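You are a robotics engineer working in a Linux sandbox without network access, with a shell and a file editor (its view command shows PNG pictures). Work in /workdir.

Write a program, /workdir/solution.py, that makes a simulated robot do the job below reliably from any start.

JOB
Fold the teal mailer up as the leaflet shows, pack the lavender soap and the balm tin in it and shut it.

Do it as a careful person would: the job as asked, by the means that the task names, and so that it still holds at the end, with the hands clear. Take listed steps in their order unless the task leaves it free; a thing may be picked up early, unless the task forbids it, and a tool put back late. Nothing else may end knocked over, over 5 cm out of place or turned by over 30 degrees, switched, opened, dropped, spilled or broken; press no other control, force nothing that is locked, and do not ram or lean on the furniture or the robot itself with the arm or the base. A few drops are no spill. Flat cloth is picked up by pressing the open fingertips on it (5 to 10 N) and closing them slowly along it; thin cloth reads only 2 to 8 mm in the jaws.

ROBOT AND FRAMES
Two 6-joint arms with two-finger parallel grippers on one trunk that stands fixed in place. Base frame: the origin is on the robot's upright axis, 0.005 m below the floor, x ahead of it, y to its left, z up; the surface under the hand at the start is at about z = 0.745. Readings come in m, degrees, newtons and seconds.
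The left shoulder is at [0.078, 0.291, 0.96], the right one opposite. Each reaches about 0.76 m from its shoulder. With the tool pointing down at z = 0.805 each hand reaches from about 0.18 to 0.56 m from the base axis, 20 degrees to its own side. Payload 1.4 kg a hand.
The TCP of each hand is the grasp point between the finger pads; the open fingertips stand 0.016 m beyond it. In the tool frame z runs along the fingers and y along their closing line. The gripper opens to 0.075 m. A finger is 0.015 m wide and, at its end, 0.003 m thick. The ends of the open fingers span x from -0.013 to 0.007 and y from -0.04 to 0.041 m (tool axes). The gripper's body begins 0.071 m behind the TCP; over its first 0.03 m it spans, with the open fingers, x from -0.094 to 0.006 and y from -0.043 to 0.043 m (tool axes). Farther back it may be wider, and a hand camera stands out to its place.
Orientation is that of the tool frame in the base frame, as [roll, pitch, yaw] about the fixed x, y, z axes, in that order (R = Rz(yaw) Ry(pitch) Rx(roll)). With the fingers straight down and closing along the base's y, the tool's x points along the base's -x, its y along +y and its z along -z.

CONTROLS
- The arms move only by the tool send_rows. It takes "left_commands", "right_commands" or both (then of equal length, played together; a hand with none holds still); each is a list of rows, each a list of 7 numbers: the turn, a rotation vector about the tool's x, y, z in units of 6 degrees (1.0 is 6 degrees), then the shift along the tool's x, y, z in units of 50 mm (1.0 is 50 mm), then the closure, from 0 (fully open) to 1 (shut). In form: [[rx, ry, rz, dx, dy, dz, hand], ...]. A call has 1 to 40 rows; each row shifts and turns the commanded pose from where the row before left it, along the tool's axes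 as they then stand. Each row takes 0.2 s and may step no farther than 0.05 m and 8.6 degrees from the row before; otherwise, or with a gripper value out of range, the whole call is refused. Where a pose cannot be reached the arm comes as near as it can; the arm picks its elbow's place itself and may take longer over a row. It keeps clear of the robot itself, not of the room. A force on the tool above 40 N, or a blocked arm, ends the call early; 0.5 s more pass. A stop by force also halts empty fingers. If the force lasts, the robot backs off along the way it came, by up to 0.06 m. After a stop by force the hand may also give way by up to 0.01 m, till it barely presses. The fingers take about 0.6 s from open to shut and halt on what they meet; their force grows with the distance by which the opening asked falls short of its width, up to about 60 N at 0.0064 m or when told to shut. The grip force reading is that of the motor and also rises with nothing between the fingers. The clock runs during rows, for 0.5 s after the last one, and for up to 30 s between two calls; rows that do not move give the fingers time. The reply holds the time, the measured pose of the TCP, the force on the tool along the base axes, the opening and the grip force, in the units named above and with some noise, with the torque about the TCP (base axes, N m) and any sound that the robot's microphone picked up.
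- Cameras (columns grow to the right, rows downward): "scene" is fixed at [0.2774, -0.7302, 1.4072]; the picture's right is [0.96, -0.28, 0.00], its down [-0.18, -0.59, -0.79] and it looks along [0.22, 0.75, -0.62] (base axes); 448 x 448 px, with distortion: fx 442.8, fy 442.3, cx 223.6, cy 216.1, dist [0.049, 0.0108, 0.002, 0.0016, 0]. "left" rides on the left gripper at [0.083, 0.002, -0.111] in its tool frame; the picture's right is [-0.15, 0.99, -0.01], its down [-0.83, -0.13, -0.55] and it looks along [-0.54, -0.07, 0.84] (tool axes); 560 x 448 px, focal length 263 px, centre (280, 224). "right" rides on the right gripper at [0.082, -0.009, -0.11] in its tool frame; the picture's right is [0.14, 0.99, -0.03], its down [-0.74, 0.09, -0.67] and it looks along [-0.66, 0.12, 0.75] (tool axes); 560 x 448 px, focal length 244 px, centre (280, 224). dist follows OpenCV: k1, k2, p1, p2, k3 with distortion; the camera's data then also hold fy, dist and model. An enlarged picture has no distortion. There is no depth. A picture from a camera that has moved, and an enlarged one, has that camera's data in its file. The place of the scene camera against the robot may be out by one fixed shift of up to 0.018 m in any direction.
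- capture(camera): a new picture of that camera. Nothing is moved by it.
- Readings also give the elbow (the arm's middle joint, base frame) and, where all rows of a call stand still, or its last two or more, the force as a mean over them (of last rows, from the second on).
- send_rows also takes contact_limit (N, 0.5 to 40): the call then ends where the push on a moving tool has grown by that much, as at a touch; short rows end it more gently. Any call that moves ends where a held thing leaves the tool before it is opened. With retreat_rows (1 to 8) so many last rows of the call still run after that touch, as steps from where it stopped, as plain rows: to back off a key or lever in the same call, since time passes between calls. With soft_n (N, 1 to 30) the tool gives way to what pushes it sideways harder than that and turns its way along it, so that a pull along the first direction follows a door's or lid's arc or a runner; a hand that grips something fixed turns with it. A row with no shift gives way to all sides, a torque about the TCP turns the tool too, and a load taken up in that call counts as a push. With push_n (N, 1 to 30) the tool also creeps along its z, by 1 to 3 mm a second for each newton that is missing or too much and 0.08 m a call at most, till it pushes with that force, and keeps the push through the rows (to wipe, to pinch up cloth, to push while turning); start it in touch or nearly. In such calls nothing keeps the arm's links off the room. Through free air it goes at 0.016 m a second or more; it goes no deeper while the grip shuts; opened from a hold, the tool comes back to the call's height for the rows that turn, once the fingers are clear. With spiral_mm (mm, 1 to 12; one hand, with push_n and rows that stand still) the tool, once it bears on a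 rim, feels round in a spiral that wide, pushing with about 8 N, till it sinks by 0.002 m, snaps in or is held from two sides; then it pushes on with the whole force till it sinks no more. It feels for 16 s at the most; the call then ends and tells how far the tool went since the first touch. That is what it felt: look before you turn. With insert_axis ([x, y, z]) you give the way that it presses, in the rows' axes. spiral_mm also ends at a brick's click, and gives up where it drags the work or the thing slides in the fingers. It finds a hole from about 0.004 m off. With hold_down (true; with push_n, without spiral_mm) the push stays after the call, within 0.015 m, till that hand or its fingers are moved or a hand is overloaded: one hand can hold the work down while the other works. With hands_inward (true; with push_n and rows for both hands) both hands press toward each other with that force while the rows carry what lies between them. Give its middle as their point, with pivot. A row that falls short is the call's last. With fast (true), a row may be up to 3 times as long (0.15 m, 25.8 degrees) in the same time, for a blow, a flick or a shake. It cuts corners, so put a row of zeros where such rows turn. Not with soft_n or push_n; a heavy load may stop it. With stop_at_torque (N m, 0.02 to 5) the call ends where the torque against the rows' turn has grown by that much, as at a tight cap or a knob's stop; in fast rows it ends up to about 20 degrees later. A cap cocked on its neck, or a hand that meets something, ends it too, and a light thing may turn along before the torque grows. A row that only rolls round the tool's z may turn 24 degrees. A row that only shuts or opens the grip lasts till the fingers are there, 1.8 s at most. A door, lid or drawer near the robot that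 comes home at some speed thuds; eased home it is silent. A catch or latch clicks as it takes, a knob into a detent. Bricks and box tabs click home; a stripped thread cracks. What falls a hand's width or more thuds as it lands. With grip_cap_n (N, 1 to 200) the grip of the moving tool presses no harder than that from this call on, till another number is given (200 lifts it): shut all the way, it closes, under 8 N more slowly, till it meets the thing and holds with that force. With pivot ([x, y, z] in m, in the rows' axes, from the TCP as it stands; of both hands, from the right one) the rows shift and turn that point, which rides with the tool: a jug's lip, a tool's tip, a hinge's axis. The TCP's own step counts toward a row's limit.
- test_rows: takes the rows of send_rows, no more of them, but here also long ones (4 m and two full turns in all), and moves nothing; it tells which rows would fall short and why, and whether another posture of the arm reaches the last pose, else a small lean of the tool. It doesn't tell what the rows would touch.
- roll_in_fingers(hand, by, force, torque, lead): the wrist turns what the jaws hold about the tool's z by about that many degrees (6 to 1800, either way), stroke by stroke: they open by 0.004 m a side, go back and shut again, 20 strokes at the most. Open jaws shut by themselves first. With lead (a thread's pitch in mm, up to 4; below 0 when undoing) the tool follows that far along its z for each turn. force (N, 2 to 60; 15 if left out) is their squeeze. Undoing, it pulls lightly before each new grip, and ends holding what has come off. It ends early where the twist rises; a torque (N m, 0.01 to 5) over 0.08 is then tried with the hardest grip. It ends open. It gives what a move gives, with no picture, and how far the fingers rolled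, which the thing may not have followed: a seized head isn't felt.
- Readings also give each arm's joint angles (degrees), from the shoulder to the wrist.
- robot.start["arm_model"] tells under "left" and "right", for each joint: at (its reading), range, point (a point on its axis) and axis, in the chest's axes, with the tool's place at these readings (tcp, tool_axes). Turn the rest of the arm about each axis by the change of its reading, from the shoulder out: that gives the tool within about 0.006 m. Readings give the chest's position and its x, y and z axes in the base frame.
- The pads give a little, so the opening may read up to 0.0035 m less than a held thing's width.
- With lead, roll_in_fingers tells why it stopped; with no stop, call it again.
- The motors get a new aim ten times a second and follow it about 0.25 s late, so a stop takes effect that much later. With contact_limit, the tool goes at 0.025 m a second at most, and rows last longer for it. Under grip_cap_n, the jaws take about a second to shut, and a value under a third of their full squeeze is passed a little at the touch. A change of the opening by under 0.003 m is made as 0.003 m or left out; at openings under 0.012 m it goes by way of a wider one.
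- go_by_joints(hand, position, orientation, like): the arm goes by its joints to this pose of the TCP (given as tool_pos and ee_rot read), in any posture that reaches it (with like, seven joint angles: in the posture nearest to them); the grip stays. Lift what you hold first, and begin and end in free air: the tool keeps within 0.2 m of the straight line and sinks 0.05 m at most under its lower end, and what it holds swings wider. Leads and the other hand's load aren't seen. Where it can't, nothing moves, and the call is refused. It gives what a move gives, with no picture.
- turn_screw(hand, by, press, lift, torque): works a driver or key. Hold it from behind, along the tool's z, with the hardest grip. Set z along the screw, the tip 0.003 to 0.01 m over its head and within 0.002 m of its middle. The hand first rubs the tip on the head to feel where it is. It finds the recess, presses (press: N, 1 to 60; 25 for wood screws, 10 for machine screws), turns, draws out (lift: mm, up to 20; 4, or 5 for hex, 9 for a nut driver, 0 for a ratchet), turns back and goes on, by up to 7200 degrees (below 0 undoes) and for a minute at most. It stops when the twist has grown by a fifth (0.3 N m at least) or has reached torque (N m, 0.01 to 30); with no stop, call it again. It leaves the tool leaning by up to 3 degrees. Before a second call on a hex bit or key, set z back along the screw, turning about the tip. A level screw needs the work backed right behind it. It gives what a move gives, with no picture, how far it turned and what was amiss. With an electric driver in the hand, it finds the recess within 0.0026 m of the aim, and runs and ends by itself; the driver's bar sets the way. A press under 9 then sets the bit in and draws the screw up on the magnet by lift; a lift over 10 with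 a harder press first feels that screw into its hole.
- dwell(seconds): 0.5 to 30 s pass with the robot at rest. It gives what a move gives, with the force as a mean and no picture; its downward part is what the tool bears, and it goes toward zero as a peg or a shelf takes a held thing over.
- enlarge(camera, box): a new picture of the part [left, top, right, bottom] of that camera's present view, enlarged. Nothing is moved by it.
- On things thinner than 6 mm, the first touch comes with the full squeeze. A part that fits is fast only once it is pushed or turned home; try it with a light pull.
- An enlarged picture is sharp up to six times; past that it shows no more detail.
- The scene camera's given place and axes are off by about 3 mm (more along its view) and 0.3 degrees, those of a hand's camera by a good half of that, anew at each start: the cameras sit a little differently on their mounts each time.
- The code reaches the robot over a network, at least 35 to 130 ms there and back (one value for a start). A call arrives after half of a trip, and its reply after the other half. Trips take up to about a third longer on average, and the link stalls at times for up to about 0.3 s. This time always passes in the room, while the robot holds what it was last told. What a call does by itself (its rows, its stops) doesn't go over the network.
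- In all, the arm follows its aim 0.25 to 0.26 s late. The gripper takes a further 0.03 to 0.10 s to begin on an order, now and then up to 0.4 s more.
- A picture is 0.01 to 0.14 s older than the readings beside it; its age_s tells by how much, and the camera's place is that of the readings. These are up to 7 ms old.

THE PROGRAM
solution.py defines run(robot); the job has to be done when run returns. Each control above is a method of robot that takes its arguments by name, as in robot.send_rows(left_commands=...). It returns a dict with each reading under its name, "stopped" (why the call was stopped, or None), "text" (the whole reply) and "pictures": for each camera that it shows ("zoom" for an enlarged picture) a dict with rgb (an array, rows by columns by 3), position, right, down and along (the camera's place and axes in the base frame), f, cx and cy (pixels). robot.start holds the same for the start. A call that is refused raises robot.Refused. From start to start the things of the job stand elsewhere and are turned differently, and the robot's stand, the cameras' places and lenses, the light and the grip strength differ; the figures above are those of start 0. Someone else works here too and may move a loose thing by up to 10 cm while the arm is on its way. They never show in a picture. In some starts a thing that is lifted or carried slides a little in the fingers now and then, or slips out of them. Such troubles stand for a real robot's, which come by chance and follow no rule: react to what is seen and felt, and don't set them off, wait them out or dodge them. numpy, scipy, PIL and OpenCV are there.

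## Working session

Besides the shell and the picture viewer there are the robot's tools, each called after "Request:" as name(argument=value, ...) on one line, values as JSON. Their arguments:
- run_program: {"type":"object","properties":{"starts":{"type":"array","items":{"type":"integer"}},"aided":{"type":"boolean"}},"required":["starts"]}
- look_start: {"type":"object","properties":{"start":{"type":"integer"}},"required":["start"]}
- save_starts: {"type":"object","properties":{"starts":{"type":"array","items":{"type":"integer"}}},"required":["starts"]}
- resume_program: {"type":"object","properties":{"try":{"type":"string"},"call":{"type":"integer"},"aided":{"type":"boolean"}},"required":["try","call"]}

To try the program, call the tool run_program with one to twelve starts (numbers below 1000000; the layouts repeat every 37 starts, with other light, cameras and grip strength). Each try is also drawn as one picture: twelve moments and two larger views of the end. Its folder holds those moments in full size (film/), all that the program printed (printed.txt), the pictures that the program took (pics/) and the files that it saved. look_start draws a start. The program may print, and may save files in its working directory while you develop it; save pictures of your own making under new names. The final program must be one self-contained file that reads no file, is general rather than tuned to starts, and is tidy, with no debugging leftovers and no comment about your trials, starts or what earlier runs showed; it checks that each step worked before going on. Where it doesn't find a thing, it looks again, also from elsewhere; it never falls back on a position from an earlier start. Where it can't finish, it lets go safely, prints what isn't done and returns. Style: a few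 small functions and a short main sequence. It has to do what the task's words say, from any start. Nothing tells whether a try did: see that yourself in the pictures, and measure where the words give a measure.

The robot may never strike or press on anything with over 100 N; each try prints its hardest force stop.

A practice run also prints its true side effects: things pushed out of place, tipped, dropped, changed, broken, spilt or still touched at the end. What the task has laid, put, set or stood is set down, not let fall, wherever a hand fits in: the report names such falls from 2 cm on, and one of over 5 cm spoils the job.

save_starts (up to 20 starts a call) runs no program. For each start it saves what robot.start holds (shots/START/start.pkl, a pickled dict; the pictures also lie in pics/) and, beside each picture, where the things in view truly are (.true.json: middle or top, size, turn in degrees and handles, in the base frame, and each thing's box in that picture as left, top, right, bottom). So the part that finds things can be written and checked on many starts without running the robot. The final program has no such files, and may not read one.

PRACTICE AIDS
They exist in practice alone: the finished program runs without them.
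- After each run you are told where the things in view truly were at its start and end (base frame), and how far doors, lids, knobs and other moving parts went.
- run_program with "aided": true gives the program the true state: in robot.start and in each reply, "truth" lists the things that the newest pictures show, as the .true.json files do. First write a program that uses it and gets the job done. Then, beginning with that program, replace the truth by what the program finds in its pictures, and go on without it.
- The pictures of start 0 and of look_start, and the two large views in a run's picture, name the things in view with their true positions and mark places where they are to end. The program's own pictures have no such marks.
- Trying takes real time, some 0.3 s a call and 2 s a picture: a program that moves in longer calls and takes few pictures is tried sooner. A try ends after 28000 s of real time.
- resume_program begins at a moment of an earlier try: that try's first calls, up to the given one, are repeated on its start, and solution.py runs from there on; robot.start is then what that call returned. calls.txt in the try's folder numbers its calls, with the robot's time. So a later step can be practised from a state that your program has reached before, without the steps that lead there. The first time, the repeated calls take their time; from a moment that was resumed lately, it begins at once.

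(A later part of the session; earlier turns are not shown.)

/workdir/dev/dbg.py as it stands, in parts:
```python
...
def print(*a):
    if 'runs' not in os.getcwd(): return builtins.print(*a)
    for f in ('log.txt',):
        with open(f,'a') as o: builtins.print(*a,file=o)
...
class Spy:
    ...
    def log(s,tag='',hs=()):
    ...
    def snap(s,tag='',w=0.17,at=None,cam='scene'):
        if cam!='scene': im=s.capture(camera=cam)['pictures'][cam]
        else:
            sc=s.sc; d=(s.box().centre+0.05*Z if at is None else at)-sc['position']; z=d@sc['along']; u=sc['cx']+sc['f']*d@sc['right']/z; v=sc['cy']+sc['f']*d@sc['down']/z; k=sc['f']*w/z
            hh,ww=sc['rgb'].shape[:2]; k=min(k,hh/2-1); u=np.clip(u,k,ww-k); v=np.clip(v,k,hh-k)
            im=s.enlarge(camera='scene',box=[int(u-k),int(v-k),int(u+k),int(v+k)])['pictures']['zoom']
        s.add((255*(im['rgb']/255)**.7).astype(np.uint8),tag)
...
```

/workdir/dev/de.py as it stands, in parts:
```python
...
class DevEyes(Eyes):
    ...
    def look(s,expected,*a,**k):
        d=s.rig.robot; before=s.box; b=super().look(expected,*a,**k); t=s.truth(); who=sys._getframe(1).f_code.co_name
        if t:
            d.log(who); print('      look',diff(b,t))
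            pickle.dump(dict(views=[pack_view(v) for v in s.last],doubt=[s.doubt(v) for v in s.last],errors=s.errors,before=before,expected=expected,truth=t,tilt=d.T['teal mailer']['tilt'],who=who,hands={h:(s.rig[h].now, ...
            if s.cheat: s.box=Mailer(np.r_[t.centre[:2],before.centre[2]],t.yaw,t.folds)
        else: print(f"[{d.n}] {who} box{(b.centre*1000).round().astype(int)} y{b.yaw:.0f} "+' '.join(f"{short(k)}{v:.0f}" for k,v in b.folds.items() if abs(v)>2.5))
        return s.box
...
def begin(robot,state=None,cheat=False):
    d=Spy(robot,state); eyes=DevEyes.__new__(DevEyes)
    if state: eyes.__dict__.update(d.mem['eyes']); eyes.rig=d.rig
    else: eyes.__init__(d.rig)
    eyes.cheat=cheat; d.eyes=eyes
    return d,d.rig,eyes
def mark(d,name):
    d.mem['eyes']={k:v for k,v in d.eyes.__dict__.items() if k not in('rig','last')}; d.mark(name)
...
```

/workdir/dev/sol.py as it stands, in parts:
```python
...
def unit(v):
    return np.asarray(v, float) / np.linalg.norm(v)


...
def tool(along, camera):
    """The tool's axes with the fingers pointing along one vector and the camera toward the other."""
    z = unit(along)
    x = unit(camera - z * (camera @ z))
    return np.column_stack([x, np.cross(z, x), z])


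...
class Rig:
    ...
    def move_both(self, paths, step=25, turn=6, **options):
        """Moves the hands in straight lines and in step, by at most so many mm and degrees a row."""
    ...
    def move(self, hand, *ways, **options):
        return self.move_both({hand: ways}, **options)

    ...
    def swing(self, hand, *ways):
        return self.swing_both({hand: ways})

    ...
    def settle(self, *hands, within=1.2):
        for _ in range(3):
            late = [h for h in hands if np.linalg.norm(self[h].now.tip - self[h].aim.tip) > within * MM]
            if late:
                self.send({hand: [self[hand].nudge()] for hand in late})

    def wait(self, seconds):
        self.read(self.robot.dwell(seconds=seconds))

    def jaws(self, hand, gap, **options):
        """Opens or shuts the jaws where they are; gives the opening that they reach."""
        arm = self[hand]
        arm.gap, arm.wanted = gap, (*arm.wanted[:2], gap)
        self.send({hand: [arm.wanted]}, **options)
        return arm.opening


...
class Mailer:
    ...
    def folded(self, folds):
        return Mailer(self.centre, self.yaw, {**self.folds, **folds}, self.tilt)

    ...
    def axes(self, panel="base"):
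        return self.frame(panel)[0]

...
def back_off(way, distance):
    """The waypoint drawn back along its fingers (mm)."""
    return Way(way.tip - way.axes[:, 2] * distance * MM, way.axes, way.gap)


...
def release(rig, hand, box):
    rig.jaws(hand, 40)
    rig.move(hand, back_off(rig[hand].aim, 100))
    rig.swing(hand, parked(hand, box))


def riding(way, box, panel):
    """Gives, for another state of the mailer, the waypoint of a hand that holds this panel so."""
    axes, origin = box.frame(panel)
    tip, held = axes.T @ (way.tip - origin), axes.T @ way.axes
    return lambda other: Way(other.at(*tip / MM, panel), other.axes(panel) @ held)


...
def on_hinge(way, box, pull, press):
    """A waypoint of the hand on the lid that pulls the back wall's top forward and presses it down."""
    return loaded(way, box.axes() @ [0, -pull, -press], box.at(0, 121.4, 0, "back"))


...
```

```bash
cd /workdir && sed -n 1,330p src/e_ops.py
```

```text
# ---------------------------------------------------------------- steps

def reaching(arm, tip, gap=None, force=ZERO):
    """A waypoint with the fingers down, leaning out from the shoulder as far as the reach asks."""
    out = (tip - arm.points[0]) * [1, 1, 0]
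    lean = np.clip((np.linalg.norm(out) - 0.34) / 0.3, 0, 0.65)
    return Way(tip, tool(lean * unit(out) - np.sqrt(1 - lean ** 2) * Z, -out), gap, force)


def back_off(way, distance):
    """The waypoint drawn back along its fingers (mm)."""
    return Way(way.tip - way.axes[:, 2] * distance * MM, way.axes, way.gap)


def raised(way, height):
    return Way(way.tip + height * MM * Z, way.axes, way.gap)


# Poses for looking: x, y toward the hand's side, height, the camera's heading, and the leans inward and ahead.
INTO_BOX = (0.36, 0.03, 0.13, 90, 0, 0)
BLANK_OUTLOOKS = [(0.37, 0.22, 0.14, 180, 45, 0), (0.42, 0.12, 0.12, 170, 25, 15), (0.33, 0.15, 0.15, 120, 0, 0),
                  (0.42, 0.2, 0.16, 70, 25, 0), INTO_BOX, (0.32, 0.05, 0.14, 150, 0, 15),
                  (0.4, -0.02, 0.13, 200, 20, 20), (0.33, 0.06, 0.13, 190, -25, 15)]
SEARCH_OUTLOOKS = [(0.3, 0.33, 0.22, 180, 0, -10), (0.44, 0.45, 0.2, 200, 0, 0), (0.48, 0.25, 0.2, 130, 0, 10), INTO_BOX]
PACKING_LEAN = 30


def view_from(rig, eyes, hand, outlook):
    s, (x, y, height, heading, inward, ahead) = SIDE[hand], outlook
    axes = rot(X, -s * inward) @ rot(Y, -ahead) @ tool(-Z, rot(Z, s * heading) @ X)
    rig.swing(hand, Way(np.array([x, s * y, eyes.floor + height]), axes, 0))
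    return eyes.view(hand)


def survey(rig, eyes, outlooks):
    """Finds the blank, and calibrates the arms on pictures of it."""
    box = eyes.find_blank()
    views = eyes.views(box.at(0, 80), 0.3)
    for hand in SIDE:
        views += [view_from(rig, eyes, hand, outlook) for outlook in outlooks]
        rig.swing(hand, parked(hand, box))
    eyes.calibrate(views)


def front_hand(box):
    return "left" if np.cos(np.radians(box.yaw)) < 0 else "right"


def route(box):
    """The stages by which the blank gets to the middle, with its lid to one side."""
    turn = wrap(90 + SIDE[front_hand(box)] * 75 - box.yaw)
    stages = []
    for yaw in np.linspace(box.yaw, box.yaw + turn, int(abs(turn) / 55) + 2)[1:]:
        span = SPOTS @ rot(Z, yaw).T
        stages.append(Mailer(box.centre * Z + 0.365 * X - (span.max(0) + span.min(0)) / 2, yaw))
    return stages


def tracks(box, goal):
    """The ways of the blank's spots as it slides to the goal."""
    return np.array([box.centre + t * (goal.centre - box.centre) + SPOTS @ rot(Z, box.yaw + t * wrap(goal.yaw - box.yaw)).T
                     for t in np.linspace(0, 1, 9)])


def slide(rig, box, goal):
    """Drags the flat blank under a fingertip of each hand, set as far apart as they can be."""
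    ways = tracks(box, goal)
    stray = np.maximum(np.abs(ways[..., 0] - 0.41).max(0) - 0.1, 0)
    paths = {}
    for hand, s in SIDE.items():
        tips = ways[:, np.argmax(s * ways[4, :, 1] - 5 * stray)]
        paths[hand] = [reaching(rig[hand], tip, 0, 4.5 * unit(ahead + 1e-6) - 8 * Z)
                       for tip, ahead in zip(tips, np.gradient(tips, axis=0))]
    rig.swing_both({hand: [raised(path[0], 90)] for hand, path in paths.items()})
    rig.move_both({hand: [raised(path[0], height) for height in (12, 6, 0)] for hand, path in paths.items()})
    rig.move_both(paths, step=12)
    rig.move_both({hand: [raised(rig[hand].now, height) for height in (-4, 4, 60)] for hand in SIDE})
    rig.swing_both({hand: [parked(hand, box)] for hand in SIDE})


def line_up(rig, eyes):
    """Slides the blank to the middle, with its lid to one side."""
    for _ in range(6):
        box, goal = eyes.box, route(eyes.box)[0]
        if abs(wrap(goal.yaw - box.yaw)) < 7 and np.linalg.norm(goal.centre - box.centre) < 20 * MM:
            return
        slide(rig, box, goal)
        eyes.look(eyes.find_blank())
    raise Failure("the blank does not slide into place")


def hold_down(rig, hand, way):
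    rig.swing(hand, raised(way, 110))
    rig.move(hand, raised(way, 10))
    rig.move(hand, raised(way, 0), way._replace(force=way.force * Z), step=4)


def let_go(rig, hand, height=110):
    rig.move(hand, *[raised(rig[hand].now, h) for h in (-3, 5, height)])


def pry(rig, hand, holder, crease, edge, angle, push):
    """Presses a fingertip against a flat flap's edge and lifts it about its crease."""
    out = unit(edge - crease)
    axis = np.cross(out, Z)
    axes = tool(-Z, -np.sign(axis[0]) * axis)
    foot = edge - 1.5 * MM * Z
    beside = Way(foot + 7 * MM * out, axes, 0)
    rig.swing(hand, raised(beside, 70))
    rig.move(hand, raised(beside, 10), step=12)
    rig.settle(hand)
    rig.move(hand, beside, beside._replace(force=-Z), step=2)
    foot = foot - 0.32 * push * MM * out
    rig.move_both({hand: [Way(beside.tip - 4 * MM * out, force=-3 * out - Z), Way(foot, force=-push * out - Z)],
                   OTHER[hand]: [holder, holder._replace(force=holder.force + 0.4 * push * out)]}, step=1)
    arc = [Way(crease + rot(axis, a) @ (foot - crease), rot(axis, a / 3) @ axes, 0,
               push * rot(axis, a) @ (min(a / 30, 0.33) * Z - out)) for a in np.linspace(0, angle, 30)]
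    rig.move(hand, *arc, step=3)
    tip = rig[hand].now.tip
    rig.move(hand, Way(tip), Way(tip + 30 * MM * unit(tip - crease)), step=10)


def face_grip(box, panel, s, x, y, z=0, gap=0, lean=0.36):
    """The jaws across a panel at the front or the lid's end, coming over its free edge from side s."""
    near = s * X
    return Way(box.at(x, y, z, panel), box.axes(panel) @ tool(-np.sign(y) * Y - lean * near, near), gap)


def raise_front(rig, eyes, hand):
    box, s = eyes.box, SIDE[hand]
    x = -28 * s
    holder = Way(box.at(x, 0), box.axes() @ rot(X, -40) @ tool(-Z, s * X), 0, -26 * Z)
    hold_down(rig, OTHER[hand], holder)
    box = eyes.look(box)
    pry(rig, hand, holder, box.at(x, -56.5), box.at(x, -121.5), 45, 14)
    box = eyes.look(box.folded({"front": 12}))
    grip = face_grip(box.folded({"front": 30}), "front", s, x, -91, 8, 30)

    def lower_tip(y, z):
        return Way(box.at(x + 8 * s, y + 7.5, z + 13), grip.axes, 30)

    rig.move(hand, lower_tip(-150, 50), lower_tip(-135, 6))
    rig.settle(hand)
    rig.move(hand, lower_tip(-128, 2), lower_tip(-108, 2), lower_tip(-100, 16), grip, step=6)
    rig.jaws(hand, 0, grip_cap_n=40)
    let_go(rig, OTHER[hand])
    rig.swing(OTHER[hand], parked(OTHER[hand], box))
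    rig.move(hand, *[face_grip(box.folded({"front": a}), "front", s, x, -91)._replace(force=-4 * Z)
                     for a in (*range(35, 156, 10), *range(140, 79, -20))])
    box = Mailer([0.365, 0.045 * s, box.centre[2]], 90 + 103 * s, {"front": 72})
    rig.move(hand, face_grip(box, "front", s, x, -91), step=10, turn=4)
    eyes.look(box)


def parked(hand, box):
    """Out of the other hand's way, with the camera on the working place."""
    s = SIDE[hand]
    return Way(np.array([0.3, s * 0.28, box.centre[2] + 0.19]), tool([0.15, -0.4 * s, -1], s * Y - 0.6 * X), 0)


def raise_back(rig, eyes, hand):
    box, holder, s = eyes.box, OTHER[hand], -SIDE[hand]
    pry(rig, hand, rig[holder].aim._replace(force=-6 * Z), box.at(-25 * s, 121.4), box.at(-25 * s, 290.3), 50, 6)
    box = eyes.look(box.folded({"lid": 15}))

    def grip(back, lid, push=0, press=0, gap=0):
        bent = box.folded({"back": back, "lid": lid})
        way, force = face_grip(bent, "lid", s, 42 * s, 212, 0, gap, 0.9), box.axes() @ [0, -push, -press]
        return way._replace(force=force, torque=np.cross(bent.at(0, 121.4, 0, "back") - way.tip, force))

    start = grip(0, 25, gap=75)
    outside = start._replace(tip=start.tip + box.axes() @ [40 * s, 85, 0] * MM)
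    rig.swing(hand, raised(outside, 40))
    rig.move(hand, raised(outside, 6), raised(start, 6), step=12)
    rig.move(hand, start._replace(gap=20))
    rig.jaws(hand, 0, grip_cap_n=50)
    stages = [(10, 20, 2, 0), (20, 15, 6, 0), (30, 10, 9, 0), (45, 5, 9, 1), (60, 0, 8, 1), (90, 0, 5, 1), (105, 0, 5, 2),
              (120, -8, 5, 3), (135, -20, 4, 5), (145, -34, 2, 8), (125, -15, 1, 3), (100, -5, 0, 1), (76, 10, 0, 0)]
    ways = [grip(*stage) for stage in stages]
    stays = [face_grip(box.folded({"front": np.interp(back, [74, 110], [72, 52])}), "front", s, -28 * s, -91)
             ._replace(force=box.axes() @ [0, 0.4 * push * (back < 80), -3]) for back, _, push, _ in stages]
    rig.move_both({hand: ways, holder: stays}, step=10)
    release(rig, holder, box)
    eyes.look(box.folded({"back": 76, "lid": 10}))


def release(rig, hand, box):
    rig.jaws(hand, 40)
    rig.move(hand, back_off(rig[hand].aim, 100))
    rig.swing(hand, parked(hand, box))


def riding(way, box, panel):
    """Gives, for another state of the mailer, the waypoint of a hand that holds this panel so."""
    axes, origin = box.frame(panel)
    tip, held = axes.T @ (way.tip - origin), axes.T @ way.axes
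    return lambda other: Way(other.at(*tip / MM, panel), other.axes(panel) @ held)


def loaded(way, force, point):
    """The waypoint with a force that acts through another point."""
    return way._replace(force=way.force + force, torque=way.torque + np.cross(point - way.tip, force))


def on_hinge(way, box, pull, press):
    """A waypoint of the hand on the lid that pulls the back wall's top forward and presses it down."""
    return loaded(way, box.axes() @ [0, -pull, -press], box.at(0, 121.4, 0, "back"))


def take_lid(rig, eyes, hand):
    """Takes the lid over from the other hand."""
    box = eyes.box
    way = face_grip(box, "lid", -SIDE[hand], -54 * SIDE[hand], 212, 0, 45, 0.9)
    rig.swing(hand, back_off(way, 110))
    rig.move(hand, way, step=15)
    rig.jaws(hand, 0, grip_cap_n=50)
    rig.move(OTHER[hand], rig[OTHER[hand]].now)
    release(rig, OTHER[hand], box)


def square_up(rig, eyes, hand):
    """Carries the mailer by its lid to the working place."""
    upright = {"back": 84, "lid": 3}
    box = Mailer([0.385, 0, eyes.box.centre[2]], -90, {**eyes.box.folds, **upright})
    rig.move(hand, riding(rig[hand].now, eyes.box, "lid")(box), step=10, turn=4)
    box = eyes.look(box).folded(upright)
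    way = riding(rig[hand].now, eyes.box, "lid")(box)
    rig.move(hand, way, on_hinge(way, box, 0, 4), step=5)
    return eyes.look(box)


def ear_push(box, wall, s, angle):
    """The fingertips on an ear's outer face, low enough not to push its wall over."""
    ear = (wall + " ear", s)
    first, last = {"front": [(-78, 42, 6, 16), (-75, 40, -8, 0)], "back": [(90, 32, 7, 0), (84, 42, 38, 9)]}[wall]
    y, slope, swivel, tilt = np.add(first, np.subtract(last, first) * max(angle, 0) / 170)
    bent = box.folded({ear: angle, "front": np.interp(angle, [0, 15, 60, 150], [box.folds["front"], 80, 78, 66])})
    return Way(bent.at(s * (126 - angle / 40), y, -4, ear),
               box.axes() @ rot(X, tilt) @ rot(Z, -s * swivel) @ rot(Y, -s * slope) @ tool(-s * X, -Z), 0,
               np.interp(angle, [0, 15, 140, 170], [0, 2.3, 2.3, 3.5]) * bent.axes(ear) @ Z)


def fold_ears(rig, eyes, hand):
    box, s = eyes.box, -SIDE[hand]
    for wall in ("back", "front"):
        path = [ear_push(box, wall, s, angle) for angle in range(-20, 171, 10)]
        rig.swing(hand, path[0]._replace(tip=path[0].tip + box.axes() @ [50 * s, 0, 25] * MM))
        rig.move(hand, *path, path[-1], step=8)
        rig.move(hand, *[Way(*way[:2]) for way in path[-2:7:-2]])
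        rig.shift(hand, box.axes() @ [80 * s, 0, 20] * MM)
        box = box.folded({(wall + " ear", s): 90})
    rig.swing(hand, parked(hand, box))
    eyes.look(box.folded({"front": 65}))


def side_way(box, s, out, height, tilt, gap, lean=45, press=0):
    """The jaws across a side wall, with the inner fingertip so far out from its foot and so high (mm)."""
    upright = box.axes() @ rot(Y, s * tilt)
    tip = box.at(s * (88.3 + out), 25, height) + upright @ X * s * gap / 2 * MM
    return Way(tip, upright @ rot(X, lean) @ tool(-Z, -Y), gap, -press * Z)


def slip_under(rig, box, hand, lifted, lowered):
    """Slips a finger under a side while the other hand lifts the mailer."""
    s, holder = -SIDE[hand], OTHER[hand]
    rig.move(holder, lifted, step=10)
    rig.swing(hand, side_way(box, s, 170, 70, 50, 0, 25))
    rig.move(hand, side_way(box, s, 155, 7, 50, 0, 25))
    rig.settle(hand)
    rig.move(hand, side_way(box, s, 150, 5, 50, 0, 25), side_way(box, s, 115, 5, 50, 0, 25), step=8)
    rig.move(holder, lowered, step=10)


def roll_over(rig, box, hand):
    """Lifts a side with the finger under it, and rolls it up and over the ears."""
    s = -SIDE[hand]
    arc = [side_way(box, s, 113 * np.cos(np.radians(a)), 113 * np.sin(np.radians(a)), np.interp(a, [45, 85], [50, 25]), 0,
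                    np.interp(a, [15, 45], [25, 45])) for a in range(15, 106, 10)]
    opening = [side_way(box, s, -29, 109, 25, gap) for gap in range(5, 76, 5)]
    rig.move(hand, *arc, *opening, step=10)
    rig.move(hand, *[side_way(box, s, *stage[:4], press=stage[4]) for stage in (
        (-42, 97, 25, 75, 2), (-50, 85, 25, 75, 3), (-53, 72, 25, 68, 3), (-53, 60, 22, 62, 4), (-51, 50, 18, 58, 4),
        (-47, 40, 13, 52, 4), (-41, 30, 8, 45, 4))], step=4)


def pinch_side(rig, box, hand):
    """Squeezes the inner wall against the outer one, following the jaws as they shut."""
    gap = rig.jaws(hand, 0, grip_cap_n=60)
    for _ in range(30):
        rig.move(hand, *[side_way(box, -SIDE[hand], 1.5 - gap, 24, (gap - 9) / 5, gap, press=8)._replace(gap=0)] * 6, step=4)
        if gap < 11:
            return
        gap = rig[hand].opening
    raise Failure("an inner side wall does not roll down")


def press_ridge(rig, box, hand):
    """Presses the rolled wall down with the palm, the jaws guiding it, till its tabs click into their slots."""
    way = side_way(box, -SIDE[hand], -9.5, 14, 0, 12)._replace(gap=None)

    def press(*forces):
        rig.move(hand, *[loaded(way, -force * Z, back_off(way, 80).tip) for force in forces], step=1.5)
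        rig.wait(3)

    for attempt in range(6):
        rig.move(hand, rig[hand].now, step=3)
        rig.jaws(hand, 12)
        press(0, *range(0, 23, 2))
        if rig.clicks:
            press(24, 26, 28)
            return rig.move(hand, way, raised(way, 10), step=4)
        rig.jaws(hand, 8 - attempt / 2)
        for force in range(24, 31):
            if not rig.clicks:
                press(force)
    raise Failure("the tabs of a side wall do not click")


def front_push(box, hand, angle, depth, force=0):
    s = -SIDE[hand]
    way = face_grip(box.folded({"front": 85}), "front", s, 30 * s, -108, 0, 0, 1)
    return Way(box.folded({"front": angle}).at(30 * s, -110, depth, "front"), way.axes, 0, force * box.axes() @ Y)


def touch_front(rig, box, hand):
    start = front_push(box, hand, box.folds["front"], -18)
    rig.swing(hand, back_off(start, 100))
    rig.move(hand, start)
```

```bash
cd /workdir && sed -n 331,620p src/e_ops.py; cat dev/de.py dev/dbg.py; cat solution.py; cat dev/lg
```

```text
    rig.move(hand, front_push(box, hand, 82, -4), step=5)


def leave_front(rig, box, hand):
    clear = front_push(box, hand, 80, -28)
    rig.move(hand, clear, back_off(clear, 100))


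def first_side(rig, eyes, hand):
    box, s, holder = eyes.box.folded({"back": 85, "lid": -2}), -SIDE[hand], OTHER[hand]
    lid = riding(rig[holder].now, eyes.box, "lid")
    rig.clicks = 0
    touch_front(rig, box, hand)
    leave_front(rig, box, hand)
    slip_under(rig, box, hand, lid(box.folded({"back": 66}).tipped(-56.5 * Y, X, 17)), lid(box))
    box = eyes.look(box).folded({"back": 85, "lid": -2})
    rig.move(holder, lid(box), on_hinge(lid(box), box, 1, 8), step=5)
    roll_over(rig, box, hand)
    box = box.folded({"back": 91, "lid": -6})
    rig.move(holder, on_hinge(lid(box), box, 3, 14), on_hinge(lid(box), box, 7, 14), step=3)
    pinch_side(rig, box, hand)
    rig.wait(30)
    press_ridge(rig, box, hand)
    rig.move(holder, rig[holder].now)
    release(rig, holder, box)
    eyes.look(latched(box, s))


def latched(box, s):
    return box.folded({"front": 89, "back": 89, **{(name, s): 90 for name in ("front ear", "back ear", "outer", "top", "inner")}})


def second_side(rig, eyes, hand):
    box, s, holder = eyes.box, -SIDE[hand], OTHER[hand]

    def hold(box, press=0):
        return side_way(box, -s, -3.4, 24, 0, 0, press=press)

    rig.jaws(holder, 0, grip_cap_n=40)
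    box = Mailer([0.385, 0, box.centre[2]], -90, box.folds)
    rig.move(holder, hold(box), step=8)
    box = eyes.look(box)
    rig.clicks = 0
    slip_under(rig, box, hand, hold(box.tipped(-90 * s * X, -s * Y, 6)), hold(box))
    rig.move(holder, hold(box, 8))
    roll_over(rig, box, hand)
    pinch_side(rig, box, hand)
    press_ridge(rig, box, hand)
    leave_ridges(rig, box)
    eyes.look(latched(box, s))


def leave_ridges(rig, box):
    for hand in SIDE:
        rig.jaws(hand, 30)
        rig.shift(hand, box.axes() @ [0, -25, 75] * MM)
        rig.swing(hand, parked(hand, box))


def find(rig, eyes, name):
    """Where a thing was seen last; if it is not known, the scene camera and then the hands search for it."""
    for y in (-0.3, 0.3):
        if not eyes.things[name]:
            eyes.notice(eyes.view("scene", np.array([0.4, y, eyes.floor]), 0.35), name)
    for outlook in SEARCH_OUTLOOKS:
        for hand in SIDE:
            if not eyes.things[name]:
                eyes.notice(view_from(rig, eyes, hand, outlook), name)
                rig.swing(hand, parked(hand, eyes.box))
    if not eyes.things[name]:
        raise Failure(f"the {name} is not to be seen")
    return eyes.things[name]


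def grasp(centre, heading, lean, gap=None):
    """The jaws round a thing that lies there, the hand leaning toward that heading."""
    return Way(centre + 8 * MM * Z, rot(Z, heading) @ rot(Y, lean) @ tool(-Z, X), gap)


def easiest_grasp(arm, name, thing):
    """The heading and the lean for taking a thing: square to it and as for packing, if the reach allows."""
    if name == "soap":
        options = [(thing.yaw + end + skew, abs(skew) / 4) for end in (0, 180) for skew in (0, 10, -10, 20, -20)]
    else:
        options = [(180 + skew, abs(skew) / 100) for skew in range(-120, 121, 20)]

    def ease(heading, cost, lean):
        way = grasp(thing.centre, heading, lean)
        return min(10, *(arm.margin(*raised(way, height)[:2]) for height in (0, 70))) - cost - abs(lean - PACKING_LEAN) / 10

    heading, _, lean = max(((*option, lean) for option in options for lean in (0, 15, 30, 45)), key=lambda entry: ease(*entry))
    return heading, lean


def pick(rig, eyes, name):
    """Looks at a thing from close by and grips it; gives the hand and its lean."""
    for _ in range(6):
        thing = find(rig, eyes, name)
        hand = "left" if thing.centre[1] > 0 else "right"
        rig.swing(hand, raised(grasp(thing.centre, *easiest_grasp(rig[hand], name, thing), 75), 70))
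        seen = eyes.notice(eyes.view(hand), name)
        if seen and np.linalg.norm(seen.centre - thing.centre) < 25 * MM:
            heading, lean = easiest_grasp(rig[hand], name, seen)
            way = grasp(seen.centre, heading, lean)
            rig.move(hand, raised(way, 30))
            rig.settle(hand, within=2)
            rig.move(hand, way, step=8)
            if rig[hand].now.tip[2] < way.tip[2] + 6 * MM and 38 < rig.jaws(hand, 0, grip_cap_n=25) < 62:
                return hand, lean
            rig.jaws(hand, 75)
            rig.move(hand, raised(way, 90))
        rig.swing(hand, parked(hand, eyes.box))
    raise Failure(f"the {name} cannot be gripped")


def holds(arm):
    return arm.opening > 35


def set_aside(rig, eyes, name, places):
    """Carries a thing, low over the table, to the one of these places that is on its side."""
    for _ in range(4):
        hand, lean = pick(rig, eyes, name)
        width, way = rig[hand].opening, grasp(places[hand], 180, lean)
        rig.shift(hand, 18 * MM * Z, step=8)
        rig.move(hand, raised(way, 16), step=15)
        rig.move(hand, way, step=4)
        arrived = holds(rig[hand])
        rig.jaws(hand, min(width + 15, 75))
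        rig.move(hand, raised(way, 70))
        eyes.notice(eyes.view(hand), name)
        rig.swing(hand, parked(hand, eyes.box))
        if arrived:
            return
    raise Failure(f"the {name} keeps slipping out of the fingers")


def room(place, box):
    """How far a place is from the blank's way to the middle, and from where the work is done."""
    stages = [box, *route(box)]
    swept = np.vstack([tracks(a, b).reshape(-1, 3) for a, b in zip(stages, stages[1:])])
    return min(np.linalg.norm(swept - place, axis=1).min() - 0.02, abs(place[1]) - 0.29)


def make_room(rig, eyes):
    """Sets the soap and the tin aside if they lie in the way."""
    places = {hand: max((np.array([x, s * y, eyes.floor]) for y in np.arange(0.38, 0.55, 0.02) for x in (0.47, 0.5, 0.44)),
                        key=lambda place: min(room(place, eyes.box), 0.07)) for hand, s in SIDE.items()}
    for name in HEIGHT:
        if room(find(rig, eyes, name).centre, eyes.box) < 0.055:
            set_aside(rig, eyes, name, places)


def lay_in(rig, box, hand, s):
    """Lifts what the hand holds over the wall and sets it down in that half of the box; tells whether it got there."""
    width = rig[hand].opening
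    x = s * min(57.5 - width / 2, 32)
    way = grasp(box.at(x, 7, 1.5), box.yaw - 90, PACKING_LEAN)
    beside, over = Way(box.at(-SIDE[hand] * 170, -35, 105), way.axes), Way(box.at(x, -35, 105))
    rig.shift(hand, 18 * MM * Z, step=8)
    for ways in ([beside], [over, Way(box.at(x, 4, 80))]):
        if holds(rig[hand]):
            rig.move(hand, *ways, step=20)
    arrived = False
    if holds(rig[hand]):
        rig.settle(hand)
        rig.move(hand, raised(way, 10), step=10)
        rig.move(hand, way, step=3)
        arrived = holds(rig[hand])
        rig.jaws(hand, width + 7)
        rig.move(hand, Way(box.at(x, -8, 75)), over, beside)
    return arrived


def pack(rig, eyes, name):
    """Puts a thing into the box, and again if it slips."""
    for _ in range(6):
        hand, lean = pick(rig, eyes, name)
        box = eyes.look(eyes.box)
        arrived = lay_in(rig, box, hand, -SIDE[hand])
        thing = eyes.notice(view_from(rig, eyes, hand, INTO_BOX), name)
        rig.swing(hand, parked(hand, box))
        if arrived:
            return
    raise Failure(f"the {name} does not get into the box")


def wing_way(box, s, x, depth, gap=0, force=ZERO):
    """The jaws across the lid from its side, with the front fingertip so far before it (mm)."""
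    return Way(box.at(s * x, 190, depth - gap / 2, "lid"), box.axes("lid") @ tool(-s * X - Y, Y), gap,
               box.axes("lid") @ force)


def pinch_wing(rig, box, hand):
    """Sweeps a wing in, and pinches it flat on the lid so that it stays folded."""
    s = -SIDE[hand]
    arc = [wing_way(box, s, *(77 * X + rot(Y, -a) @ [46, 0, -4])[::2], 0, 3.3 * np.clip(a / 15, 0, 1) * rot(Y, -s * a) @ Z)
           for a in range(-15, 136, 15)]
    rig.swing(hand, back_off(arc[0], 60))
    rig.move(hand, *arc, step=8)
    rig.move(hand, wing_way(box, s, 120, 36), wing_way(box, s, 120, 36, 44))
    rig.move(hand, wing_way(box, s, 80, 36, 44, -s * X), wing_way(box, s, 52, 36, 44, -s * X), step=8)
    rig.move(hand, *[wing_way(box, s, 52, gap - 3, gap) for gap in range(40, 7, -4)], grip_cap_n=60)
    rig.jaws(hand, 0)


def leave_wing(rig, box, hand):
    s = -SIDE[hand]
    clear = wing_way(box, s, 115, 35, 40)
    rig.move(hand, *[wing_way(box, s, 44 + gap / 2, gap - 5, gap) for gap in range(12, 41, 4)], clear, step=10)
    rig.move(hand, back_off(clear, 60))


def turn_by_lid(rig, eyes, hand, yaw, lid):
    """Turns the box with the hand that holds its lid, and then holds it down."""
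    goal = Mailer([0.395, 0, eyes.box.centre[2]], yaw, {**eyes.box.folds, "lid": lid})
    rig.move(hand, rig[hand].now, riding(rig[hand].now, eyes.box, "lid")(goal), step=8, turn=3)
    box = eyes.look(goal)
    rig.move(hand, on_hinge(rig[hand].now, box, 0, 8))
    return box


def fold_wings(rig, eyes):
    """Folds both wings; the right hand keeps its hold on the lid."""
    way = face_grip(eyes.box, "lid", -1, -48, 212, 0, 45, 0.9)
    rig.swing("left", back_off(way, 110))
    rig.move("left", way, step=15)
    rig.jaws("left", 0, grip_cap_n=50)
    eyes.look(eyes.box)
    box = turn_by_lid(rig, eyes, "left", -80, 4)
    pinch_wing(rig, box, "right")
    rig.move("left", rig["left"].now)
    release(rig, "left", box)
    eyes.look(box.folded({("wing", 1): 172}))
    box = turn_by_lid(rig, eyes, "right", -93, 4)
    pinch_wing(rig, box, "left")
    leave_wing(rig, box, "left")
    rig.swing("left", parked("left", box))
    eyes.look(box.folded({("wing", -1): 95}))


def tuck_push(box, lid, tuck, reach, force):
    """The left fingertips on the tuck's outer face, so far from its crease (mm)."""
    bent = box.folded({"lid": lid, "tuck": tuck})
    axes = box.axes() @ rot(X, np.interp(lid + tuck, [90, 190], [-20, 30])) @ tool(X - Z, -X)
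    return Way(bent.at(-5, 231.1 + reach, -4, "tuck"), axes, 0, force * bent.axes("tuck") @ Z)


def lid_push(box, angle, height=5, force=0, reach=84):
    return Way(box.folded({"lid": angle}).at(-5, 121.4 + reach, -height, "lid"), box.axes() @ tool(X - Z, -X), 0, -force * Z)


def tuck_in(rig, eyes):
    """Folds the tuck and lowers the lid till the tuck is behind the front wall."""
    box = turn_by_lid(rig, eyes, "right", -68, 4)
    grip = riding(rig["right"].aim, box, "lid")

    def hold(angle):
        return on_hinge(grip(box.folded({"lid": angle}))._replace(torque=0.2 * box.axes() @ X), box, 0, 8)

    rig.move("right", hold(20), hold(40), step=8)
    box = eyes.look(box.folded({"lid": 40}))
    grip = riding(rig["right"].now, box, "lid")
    stages = [(40, angle, 49, 4.5 * (angle > 0)) for angle in range(-15, 121, 15)]
    stages += [(46, 124, 47, 4.5), (52, 122, 42, 4.5), (58, 120, 36, 4.5), (64, 114, 30, 4), (69, 106, 24, 2), (69, 80, 24, 0)]
    arc = [tuck_push(box, *stage) for stage in stages]
    rig.swing("left", back_off(arc[0], 80))
    rig.move("left", arc[0])
    rig.move_both({"left": arc, "right": [loaded(hold(stage[0]), -way.force, way.tip) for stage, way in zip(stages, arc)]},
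                  step=7)
    rig.move("left", raised(arc[-1], 50), lid_push(box, 69, 30))
    eyes.look(box.folded({"lid": 69, "tuck": 104}))


def press_lid(rig, eyes):
    box = eyes.box
    lid = box.folds["lid"]
    rig.move("left", lid_push(box, lid, 25, 0, 15))
    rig.move("left", *[lid_push(box, lid, 5, force, 15) for force in (0, 5, 10)], step=5)
    way = rig["right"].now
    rig.move("right", *[Way(back_off(way, out).tip + (gap - 6) / 2 * MM * box.axes("lid") @ Z, way.axes, gap)
                        for out, gap in ((0, 6), (0, 14), (0, 14), (0, 14), (18, 20), (36, 25), (80, 25))], step=6)
    rig.swing("right", parked("right", box))
    box = eyes.look(box.folded({("wing", 1): 102}))
    rig.move("left", lid_push(box, lid, 5, 0, 15), lid_push(box, lid, 25, 0, 15), lid_push(box, lid, 25))
    rig.move("left", *[lid_push(box, angle, 5, 4) for angle in (80, 85, 90)],
             *[lid_push(box, 90, 5, force) for force in (6, 9, 12, 12, 12, 12, 6, 0)], lid_push(box, 90, 25), step=5)
    rig.move("left", back_off(lid_push(box, 90, 25), 110))
    rig.swing("left", parked("left", box))
    eyes.look(box.folded({"lid": 90, "tuck": 90}))
# dev: real Eyes with comparison against truth
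from dbg import *
import time
TN={'soap':'lavender soap','tin':'balm tin'}
_vi=View.__init__
def vi(self,picture,arm=None):
    _vi(self,picture,arm); self.picture=picture
View.__init__=vi
def pack_view(v): return (v.picture,v.arm and v.arm.name,v.q,v.heading)
def diff(b,t,g=None):
    o=f"d{(t.axes().T@(b.centre-t.centre)*1000).round(1)} dy{wrap(b.yaw-t.yaw):.1f} "
    return ' '.join(o.split())+' '+' '.join(f"{short(k)}{b.folds[k]:.0f}/{t.folds[k]:.0f}" for k in CREASES if abs(b.folds[k]-t.folds[k])>2.5)
class DevEyes(Eyes):
    cheat=False; gauge=(np.zeros(3),0,np.zeros(3)); nl=0
    def truth(s):
        d=s.rig.robot
        if 'teal mailer' not in d.T: return None
        t=d.box(); dc,dy,c0=s.gauge
        return Mailer(c0+dc+rot(Z,dy)@(t.centre-c0),t.yaw+dy,t.folds)
    def views(s,*a):
        s.last=super().views(*a); return s.last
    def calibrate(s,views):
        d=s.rig.robot; t0=time.time(); rec=dict(views=[pack_view(v) for v in views],box=s.box,errors=s.errors,cov=s.covariance)
        pickle.dump(rec,open(f'cal{d.n}.pk','wb'))
        super().calibrate(views); s.gauge=DevEyes.gauge; t=s.truth()
        print(f'[{d.n}] calibrated {time.time()-t0:.1f}s',t and diff(s.box,t))
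        for k,p in s.PARTS.items(): print('    ',k,' '.join(f'{v:.2f}' for v in s.errors[p]))
        if t: s.gauge=(s.box.centre-t.centre,wrap(s.box.yaw-t.yaw),t.centre)
    def look(s,expected,*a,**k):
        d=s.rig.robot; before=s.box; b=super().look(expected,*a,**k); t=s.truth(); who=sys._getframe(1).f_code.co_name
        if t:
            d.log(who); print('      look',diff(b,t))
            pickle.dump(dict(views=[pack_view(v) for v in s.last],doubt=[s.doubt(v) for v in s.last],errors=s.errors,before=before,expected=expected,truth=t,tilt=d.T['teal mailer']['tilt'],who=who,hands={h:(s.rig[h].now,s.rig[h].opening) for h in SIDE}),open(f'look{d.n:04d}.pk','wb'))
            if s.cheat: s.box=Mailer(np.r_[t.centre[:2],before.centre[2]],t.yaw,t.folds)
        else: print(f"[{d.n}] {who} box{(b.centre*1000).round().astype(int)} y{b.yaw:.0f} "+' '.join(f"{short(k)}{v:.0f}" for k,v in b.folds.items() if abs(v)>2.5))
        return s.box
    def notice(s,view,name):
        th=super().notice(view,name); d=s.rig.robot; t=d.T.get(TN[name])
        print(f'[{d.n}] notice',name,view.arm and view.arm.name,th and ((th.centre[:2]*1000).round(),round(th.yaw)),t and (t['centre'],t['yaw'],t['tilt']))
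        if not th and view.arm: pickle.dump(dict(view=pack_view(view),errors=s.errors,floor=s.floor,name=name),open(f'miss{d.n:04d}.pk','wb'))
        return th
def begin(robot,state=None,cheat=False):
    d=Spy(robot,state); eyes=DevEyes.__new__(DevEyes)
    if state: eyes.__dict__.update(d.mem['eyes']); eyes.rig=d.rig
    else: eyes.__init__(d.rig)
    eyes.cheat=cheat; d.eyes=eyes
    return d,d.rig,eyes
def mark(d,name):
    d.mem['eyes']={k:v for k,v in d.eyes.__dict__.items() if k not in('rig','last')}; d.mark(name)
def steps(rig,eyes):
    S=sol; m=rig.robot.mem
    def first():
        rig.swing_both({h:[parked(h,eyes.box)] for h in SIDE}); S.survey(rig,eyes,BLANK_OUTLOOKS[::2]); S.make_room(rig,eyes); S.line_up(rig,eyes); S.survey(rig,eyes,BLANK_OUTLOOKS)
    def front(): m['h']=front_hand(eyes.box); S.raise_front(rig,eyes,m['h'])
    def back(): S.raise_back(rig,eyes,OTHER[m['h']])
    def ears():
        h=m['h']; S.square_up(rig,eyes,OTHER[h]); S.fold_ears(rig,eyes,h); rig.swing(h,parked(h,eyes.box)); S.take_lid(rig,eyes,h); S.square_up(rig,eyes,h); S.fold_ears(rig,eyes,OTHER[h])
    return dict(a=first,b=front,c=back,d=ears,e=lambda:S.first_side(rig,eyes,OTHER[m['h']]),f=lambda:S.second_side(rig,eyes,m['h']),
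        g=lambda:[S.pack(rig,eyes,n) for n in HEIGHT],h=lambda:S.fold_wings(rig,eyes),i=lambda:S.tuck_in(rig,eyes),j=lambda:S.press_lid(rig,eyes))
def chain(robot,state=None,upto='z',cheat=False,pre=None):
    import traceback
    d,rig,eyes=begin(robot,state,cheat)
    if pre: pre(d)
    try:
        for k,f in steps(rig,eyes).items():
            if (state[-1] if state else '')<k<=upto: f(); mark(d,k); d.snap(k,at=eyes.box.centre+.05*Z,w=.25 if k<'e' else .17)
    except Exception as e:
        print('EXC',repr(e),[f'{f.name}:{f.lineno}' for f in traceback.extract_tb(e.__traceback__)[1:]]); d.log('exc',list(SIDE)); d.snap('exc',at=eyes.box.centre+.05*Z,w=.25)
    return d
def tab(d,hand,tag=''):
    s=-SIDE[hand]; b=d.eyes.truth(); o,t,i=np.radians([b.folds[n,s] for n in('outer','top','inner')]); a=d.rig[hand]
    p=88.3+65*np.exp(1j*o)+6.7*np.exp(1j*(o+t))+66*np.exp(1j*(o+t+i)); R=b.axes().T
    key=np.array([p.real/.3,p.imag/.25,b.folds['front']/2,b.folds['back']/2,a.opening/.5,a.force[2]/10])
    if np.abs(key-d.mem.get('tab',0)).max()<1 and not tag.startswith('!'): return
    d.mem['tab']=key
    ax=R@a.now.axes; tilt=np.degrees(np.arcsin(ax[2,1]*np.sign(ax[0,1])*-s)); yw=np.degrees(np.arcsin(ax[1,1]*np.sign(ax[0,1])*s))
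    print(' '.join(f"[{d.n}] {tag} tab {p.real:.1f},{p.imag:.1f} o{np.degrees(o):.1f} t{np.degrees(t):.0f} F{b.folds['front']:.0f} B{b.folds['back']:.0f} g{a.opening:.1f}/{d.r[hand+'_finger_force']:.0f}N tip{(R@(a.now.tip-b.centre)*1000*[s,1,1]).round().astype(int)} f{(R@a.force*[s,1,1]).round().astype(int)}".split()).replace('[ ','['))

def tabtrace(d,*names,chunk=40):
    for n in names:
        def w(rig,box,hand,*a,f=getattr(sol,n),n=n):
            old=d.chunk; d.chunk=chunk; d.hook=lambda:tab(d,hand,n[:5])
            try: return f(rig,box,hand,*a)
            finally: d.hook=None; d.chunk=old
        setattr(sol,n,w)
import sys,os,builtins,pickle; sys.path.insert(0,'/workdir/dev')
import sol
from geo import *
def print(*a):
    if 'runs' not in os.getcwd(): return builtins.print(*a)
    for f in ('log.txt',):
        with open(f,'a') as o: builtins.print(*a,file=o)
NAMES={'front wall':'front','back wall':'back','lid':'lid','tuck flap':'tuck'}
for w,s in(('left',-1),('right',1)):
    for a,b in(('front ear','front ear'),('back ear','back ear'),('outer wall','outer'),('wall top','top'),('inner wall','inner'),('lid wing','wing')): NAMES[w+' '+a]=(b,s)
def short(k): return k[0].upper() if isinstance(k,str) else ''.join(w[0] for w in k[0].split())+'+-'[k[1]<0]
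class Spy:
    """wraps robot: counts calls, keeps truth"""
    def __init__(s,robot,state=None,fresh=0):
        s.robot=robot; s.start=robot.start; s.Refused=robot.Refused; s.pics=[]; s.verbose=False; s.hook=None; s.chunk=40; s.n=0; s.T={}; s.mem={}; s.r=robot.start
        if state:
            arms,s.sc,s.n,s.T,s.mem=pickle.load(open('/workdir/runs/'+state+'.pkl','rb')); s.rig=Rig.__new__(Rig); s.rig.__dict__.update(arms); s.rig.robot=s; s.rig.__dict__.setdefault('clicks',0); [a.__dict__.setdefault('wanted',(*a.command,a.gap)) for a in s.rig.arms.values()]
        else: s.sc=robot.start['pictures']['scene']; s.rig=Rig(s)
        s.take(robot.start)
        if fresh:
            s.n=fresh
            for a in s.rig.arms.values(): a.read(robot.start); a.gap=0 if robot.start[a.name+'_finger_force']>10 else a.opening; a.give_in()
        if state: s.rig.read(robot.start); s.rig.anchor(); s.rig.send({h:[a.wanted] for h,a in s.rig.arms.items()})
    def take(s,r):
        for t in r.get('truth') or []: s.T[t['name']]=t
    def __getattr__(s,name):
        def call(**kw):
            n=max([len(v) for k,v in kw.items() if k.endswith('_commands')]+[0])
            if n>s.chunk:
                for i in range(0,n,s.chunk):
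                    r=call(**{k:v[i:i+s.chunk] if k.endswith('_commands') else v for k,v in kw.items()})
                    if r['stopped']: break
                return r
            r=getattr(s.robot,name)(**kw); s.n+=1; s.take(r)
            if 'left_tool_pos' in r: s.r=r
            ex={k:v for k,v in r.items() if not(k.startswith(('left_','right_','chest','left joints','right joints','stopped in')) or k in('text','time_s','truth','pictures','stops so far')) and v}
            if ex: print('   #',s.n,str(ex)[:260])
            if s.verbose and name=='send_rows': [a.read(r) for a in s.rig.arms.values()]; s.log('.',[h for h in SIDE if h+'_commands' in kw])
            if s.hook and name in('send_rows','dwell'): [a.read(r) for a in s.rig.arms.values()]; s.hook()
            return r
        return call
    def mark(s,name):
        pickle.dump(({k:v for k,v in s.rig.__dict__.items() if k!='robot'},s.sc,s.n,s.T,s.mem),open(name+'.pkl','wb')); print('MARK',os.path.basename(os.getcwd())+'/'+name,'call',s.n)
    def box(s):
        m=s.T['teal mailer']; b=Mailer(m['centre'],m['yaw'],{NAMES[k[12:]]:t['now'] for k,t in s.T.items() if 'now' in t})
        P=[(b.at(*PANELS[NAMES[t['name'][12:]]][1]+([0,np.mean([min(p[1] for p in PANELS[NAMES[t['name'][12:]]][3]),max(p[1] for p in PANELS[NAMES[t['name'][12:]]][3])]),0] if not isinstance(NAMES[t['name'][12:]],str) else 0),NAMES[t['name'][12:]]),t['pivot']) for t in s.r.get('truth') or [] if 'now' in t and 'ear' not in t['name'] and 'wing' not in t['name']]
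        if len(P)>2 and m['tilt']<2:
            a,c=(np.array([b.centre]+[p[i] for p in P]) for i in(0,1)); a0,c0=a-a.mean(0),c-c.mean(0)
            d=np.clip(np.degrees(np.cross(a0,c0)[:,2].sum()/(a0[:,:2]**2).sum()),-.5,.5); b=Mailer(b.centre,b.yaw+d,b.folds)
        return b
    def log(s,tag='',hs=()):
        o=f"[{s.n}] {tag} "
        if 'teal mailer' not in s.T: return print(o)
        m=s.T['teal mailer']; b=s.box(); o+=f"box{(b.centre*1000).round().astype(int)} y{b.yaw:.0f} t{m['tilt']} "
        for h in ([hs] if isinstance(hs,str) else hs):
            a=s.rig[h]; o+=f"{h[0]}{(b.axes().T@(a.now.tip-b.centre)*1000).round().astype(int)} e{(b.axes().T@(a.now.tip-a.aim.tip)*1000).round().astype(int)} f{(b.axes().T@s.r[h+'_wrist_force']).round().astype(int)} g{a.opening:.1f} "
        for t in s.r.get('truth') or []:
            if t['name'] in('lavender soap','balm tin') and np.linalg.norm(t['centre']-b.centre)<.12: o+=t['name'].split()[1]+str((b.axes().T@(t['centre']-b.centre)*1000).round().astype(int))+' '
        print(' '.join(o.split()).replace('[ ','[')+' '+' '.join(f"{short(k)}{v:.0f}" for k in PANELS for v in [b.folds.get(k,0)] if abs(v)>1.4))
    def add(s,I,tag):
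        I=cv2.resize(I,(int(I.shape[1]*336/I.shape[0]),336),interpolation=cv2.INTER_AREA); c=(I.shape[1]-336)//2; I=np.ascontiguousarray(I[:,c:c+336]); cv2.putText(I,f'{s.n} {tag}',(3,14),0,0.5,(255,0,0),1)
        s.pics.append(I); k=(len(s.pics)-1)//12
        for d in('','/workdir/tmp/'): sheet(s.pics[12*k:],f'{d}sheet{k}.png')
    def snap(s,tag='',w=0.17,at=None,cam='scene'):
        if cam!='scene': im=s.capture(camera=cam)['pictures'][cam]
        else:
            sc=s.sc; d=(s.box().centre+0.05*Z if at is None else at)-sc['position']; z=d@sc['along']; u=sc['cx']+sc['f']*d@sc['right']/z; v=sc['cy']+sc['f']*d@sc['down']/z; k=sc['f']*w/z
            hh,ww=sc['rgb'].shape[:2]; k=min(k,hh/2-1); u=np.clip(u,k,ww-k); v=np.clip(v,k,hh-k)
            im=s.enlarge(camera='scene',box=[int(u-k),int(v-k),int(u+k),int(v+k)])['pictures']['zoom']
        s.add((255*(im['rgb']/255)**.7).astype(np.uint8),tag)
    def draw(s,tag='',az=200,el=30,w=0.17):
        b=s.box(); s.add(render(b,[(s.rig[h].now,s.rig[h].opening) for h in SIDE],b.centre+0.06*Z,az,el,w),tag)
class TrueEyes:
    def __init__(s,d): s.d=d; s.box=d.box()
    def look(s,*a,**k):
        s.box=s.d.box(); s.d.log('look',list(SIDE)); return s.box
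    def find(s,name):
        s.d.capture(camera='scene'); t=s.d.T[{'soap':'lavender soap','tin':'balm tin'}[name]]; return namedtuple('Thing','centre yaw')(np.array(t['centre']),t['yaw'])

def trace(d,*names,chunk=40,snap=False):
    """verbose logging inside these functions of sol"""
    for n in names:
        def w(*a,f=getattr(sol,n),n=n,**k):
            old=d.verbose,d.chunk; d.verbose,d.chunk=True,chunk; print('>',n)
            try: return f(*a,**k)
            finally:
                d.verbose,d.chunk=old
                if snap: d.snap(n)
        setattr(sol,n,w)
import sys; sys.path.insert(0,'/workdir/dev')
from de import *
def pre(d):
    def pr(rig,box,hand):
        d.eyes.box=box; mark(d,'p'); exp(d,box,hand); raise Failure('stop')
    sol.press_ridge=pr
def exp(d,box,hand):
    rig=d.rig
    way = side_way(box, -SIDE[hand], -9.5, 14, 0, 12)._replace(gap=None)
    def press(*forces): rig.move(hand, *[loaded(way, -force * Z, back_off(way, 80).tip) for force in forces], step=1.5)
    rig.move(hand,rig[hand].now); rig.jaws(hand,13); tab(d,hand,'13')
    for g in (10.4,10,9.6,9.2,8.8):
        rig.move(hand,raised(way,9),step=2); rig.jaws(hand,14); rig.jaws(hand,g); rig.wait(1); tab(d,hand,f'!gap{g}')
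        press(*range(0,21,2)); rig.wait(3); tab(d,hand,'!20')
        press(22,24,26,28); rig.wait(6); tab(d,hand,'!28')
        if rig.clicks: break
    rig.wait(6); tab(d,hand,'!28'); rig.jaws(hand,14); rig.wait(3); tab(d,hand,'!loose'); press(10,0); rig.move(hand,raised(way,12)); tab(d,hand,'!up')
def run(robot):
    chain(robot,'086_start4/d','e',cheat=True,pre=pre)
#!/usr/bin/env python3
# lg N [from-mark] : logs of the last N runs, compact
import sys,re,glob,os
for d in sorted(glob.glob('/workdir/runs/*'),key=lambda p:[int(x) for x in re.findall(r'\d+',p)])[-int(sys.argv[1]) if len(sys.argv)>1 else -1:]:
    t=open(d+'/log.txt').read() if os.path.exists(d+'/log.txt') else ''
    t=re.sub(r'\n +(scene|left|right) .*','',t); t=re.sub(r'\n +look',' |',t); t=re.sub(r'\nMARK \S+/(\w+) call (\d+)',r'  <\1 \2>',t)
    t=re.sub(r' (o|t|i|fe|be)[+-](8[7-9]|9[0-3])(?=\s)','',t).replace('array','').replace(' t0 ',' '); t=re.sub(r' +',' ',t)
    if len(sys.argv)>2:
        m=re.search(r'<%s \d+>'%sys.argv[2],t)
        if m: t=t[m.start():]
    print('===',os.path.basename(d)); print(t.rstrip())
```

```bash
cd /workdir
cat > solution.py <<'E'
import sys; sys.path.insert(0,'/workdir/dev')
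from de import *
def run(robot):
    d,rig,eyes=begin(robot,'086_start4/d',True)
    hand,holder='left','right'; s=-SIDE[hand]
    lid=riding(rig[holder].now,eyes.box,'lid')
    box=eyes.box.folded({'back':90,'lid':-4})
    rig.move(holder,on_hinge(lid(box),box,0,4),on_hinge(lid(box),box,3,10),step=4); d.log('B90',list(SIDE))
    box=eyes.look(box)
    def way(y,z,gap=None,f=0): return Way(box.at(85*s,y,z),box.axes()@rot(X,45)@tool(-Z,-Y),gap,f*box.axes()@unit(Y-Z))
    rig.swing(hand,back_off(way(10,22,30),110)); rig.move(hand,way(10,22),step=12); rig.settle(hand); d.log('at',list(SIDE)); d.snap('at')
    rig.jaws(hand,0,grip_cap_n=14); d.log('pinched',list(SIDE)); print(d.r[hand+'_finger_force'])
    for t,f in ((0,4),(.2,8),(.4,10),(.6,10),(.8,10),(1,10),(1,12),(1,14),(1,16)):
        w=way(10+15*t,22-14*t,None,f)
        rig.move_both({hand:[w],holder:[on_hinge(lid(box),box,3+.3*f,10)]},step=2); d.log(f'{t} {f}',list(SIDE))
    rig.jaws(hand,0,grip_cap_n=60); d.log('hard',list(SIDE)); print(d.r[hand+'_finger_force']); d.snap('hard')
    rig.move_both({hand:[rig[hand].now._replace(force=-5*Z)],holder:[rig[holder].now]}); d.log('relax',list(SIDE))
    release(rig,holder,box); d.log('released',list(SIDE)); rig.wait(10); d.log('10s',list(SIDE)); d.snap('rel'); eyes.look(box.folded({'front':90})); mark(d,'q')
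E
```

```text
(no output)
```

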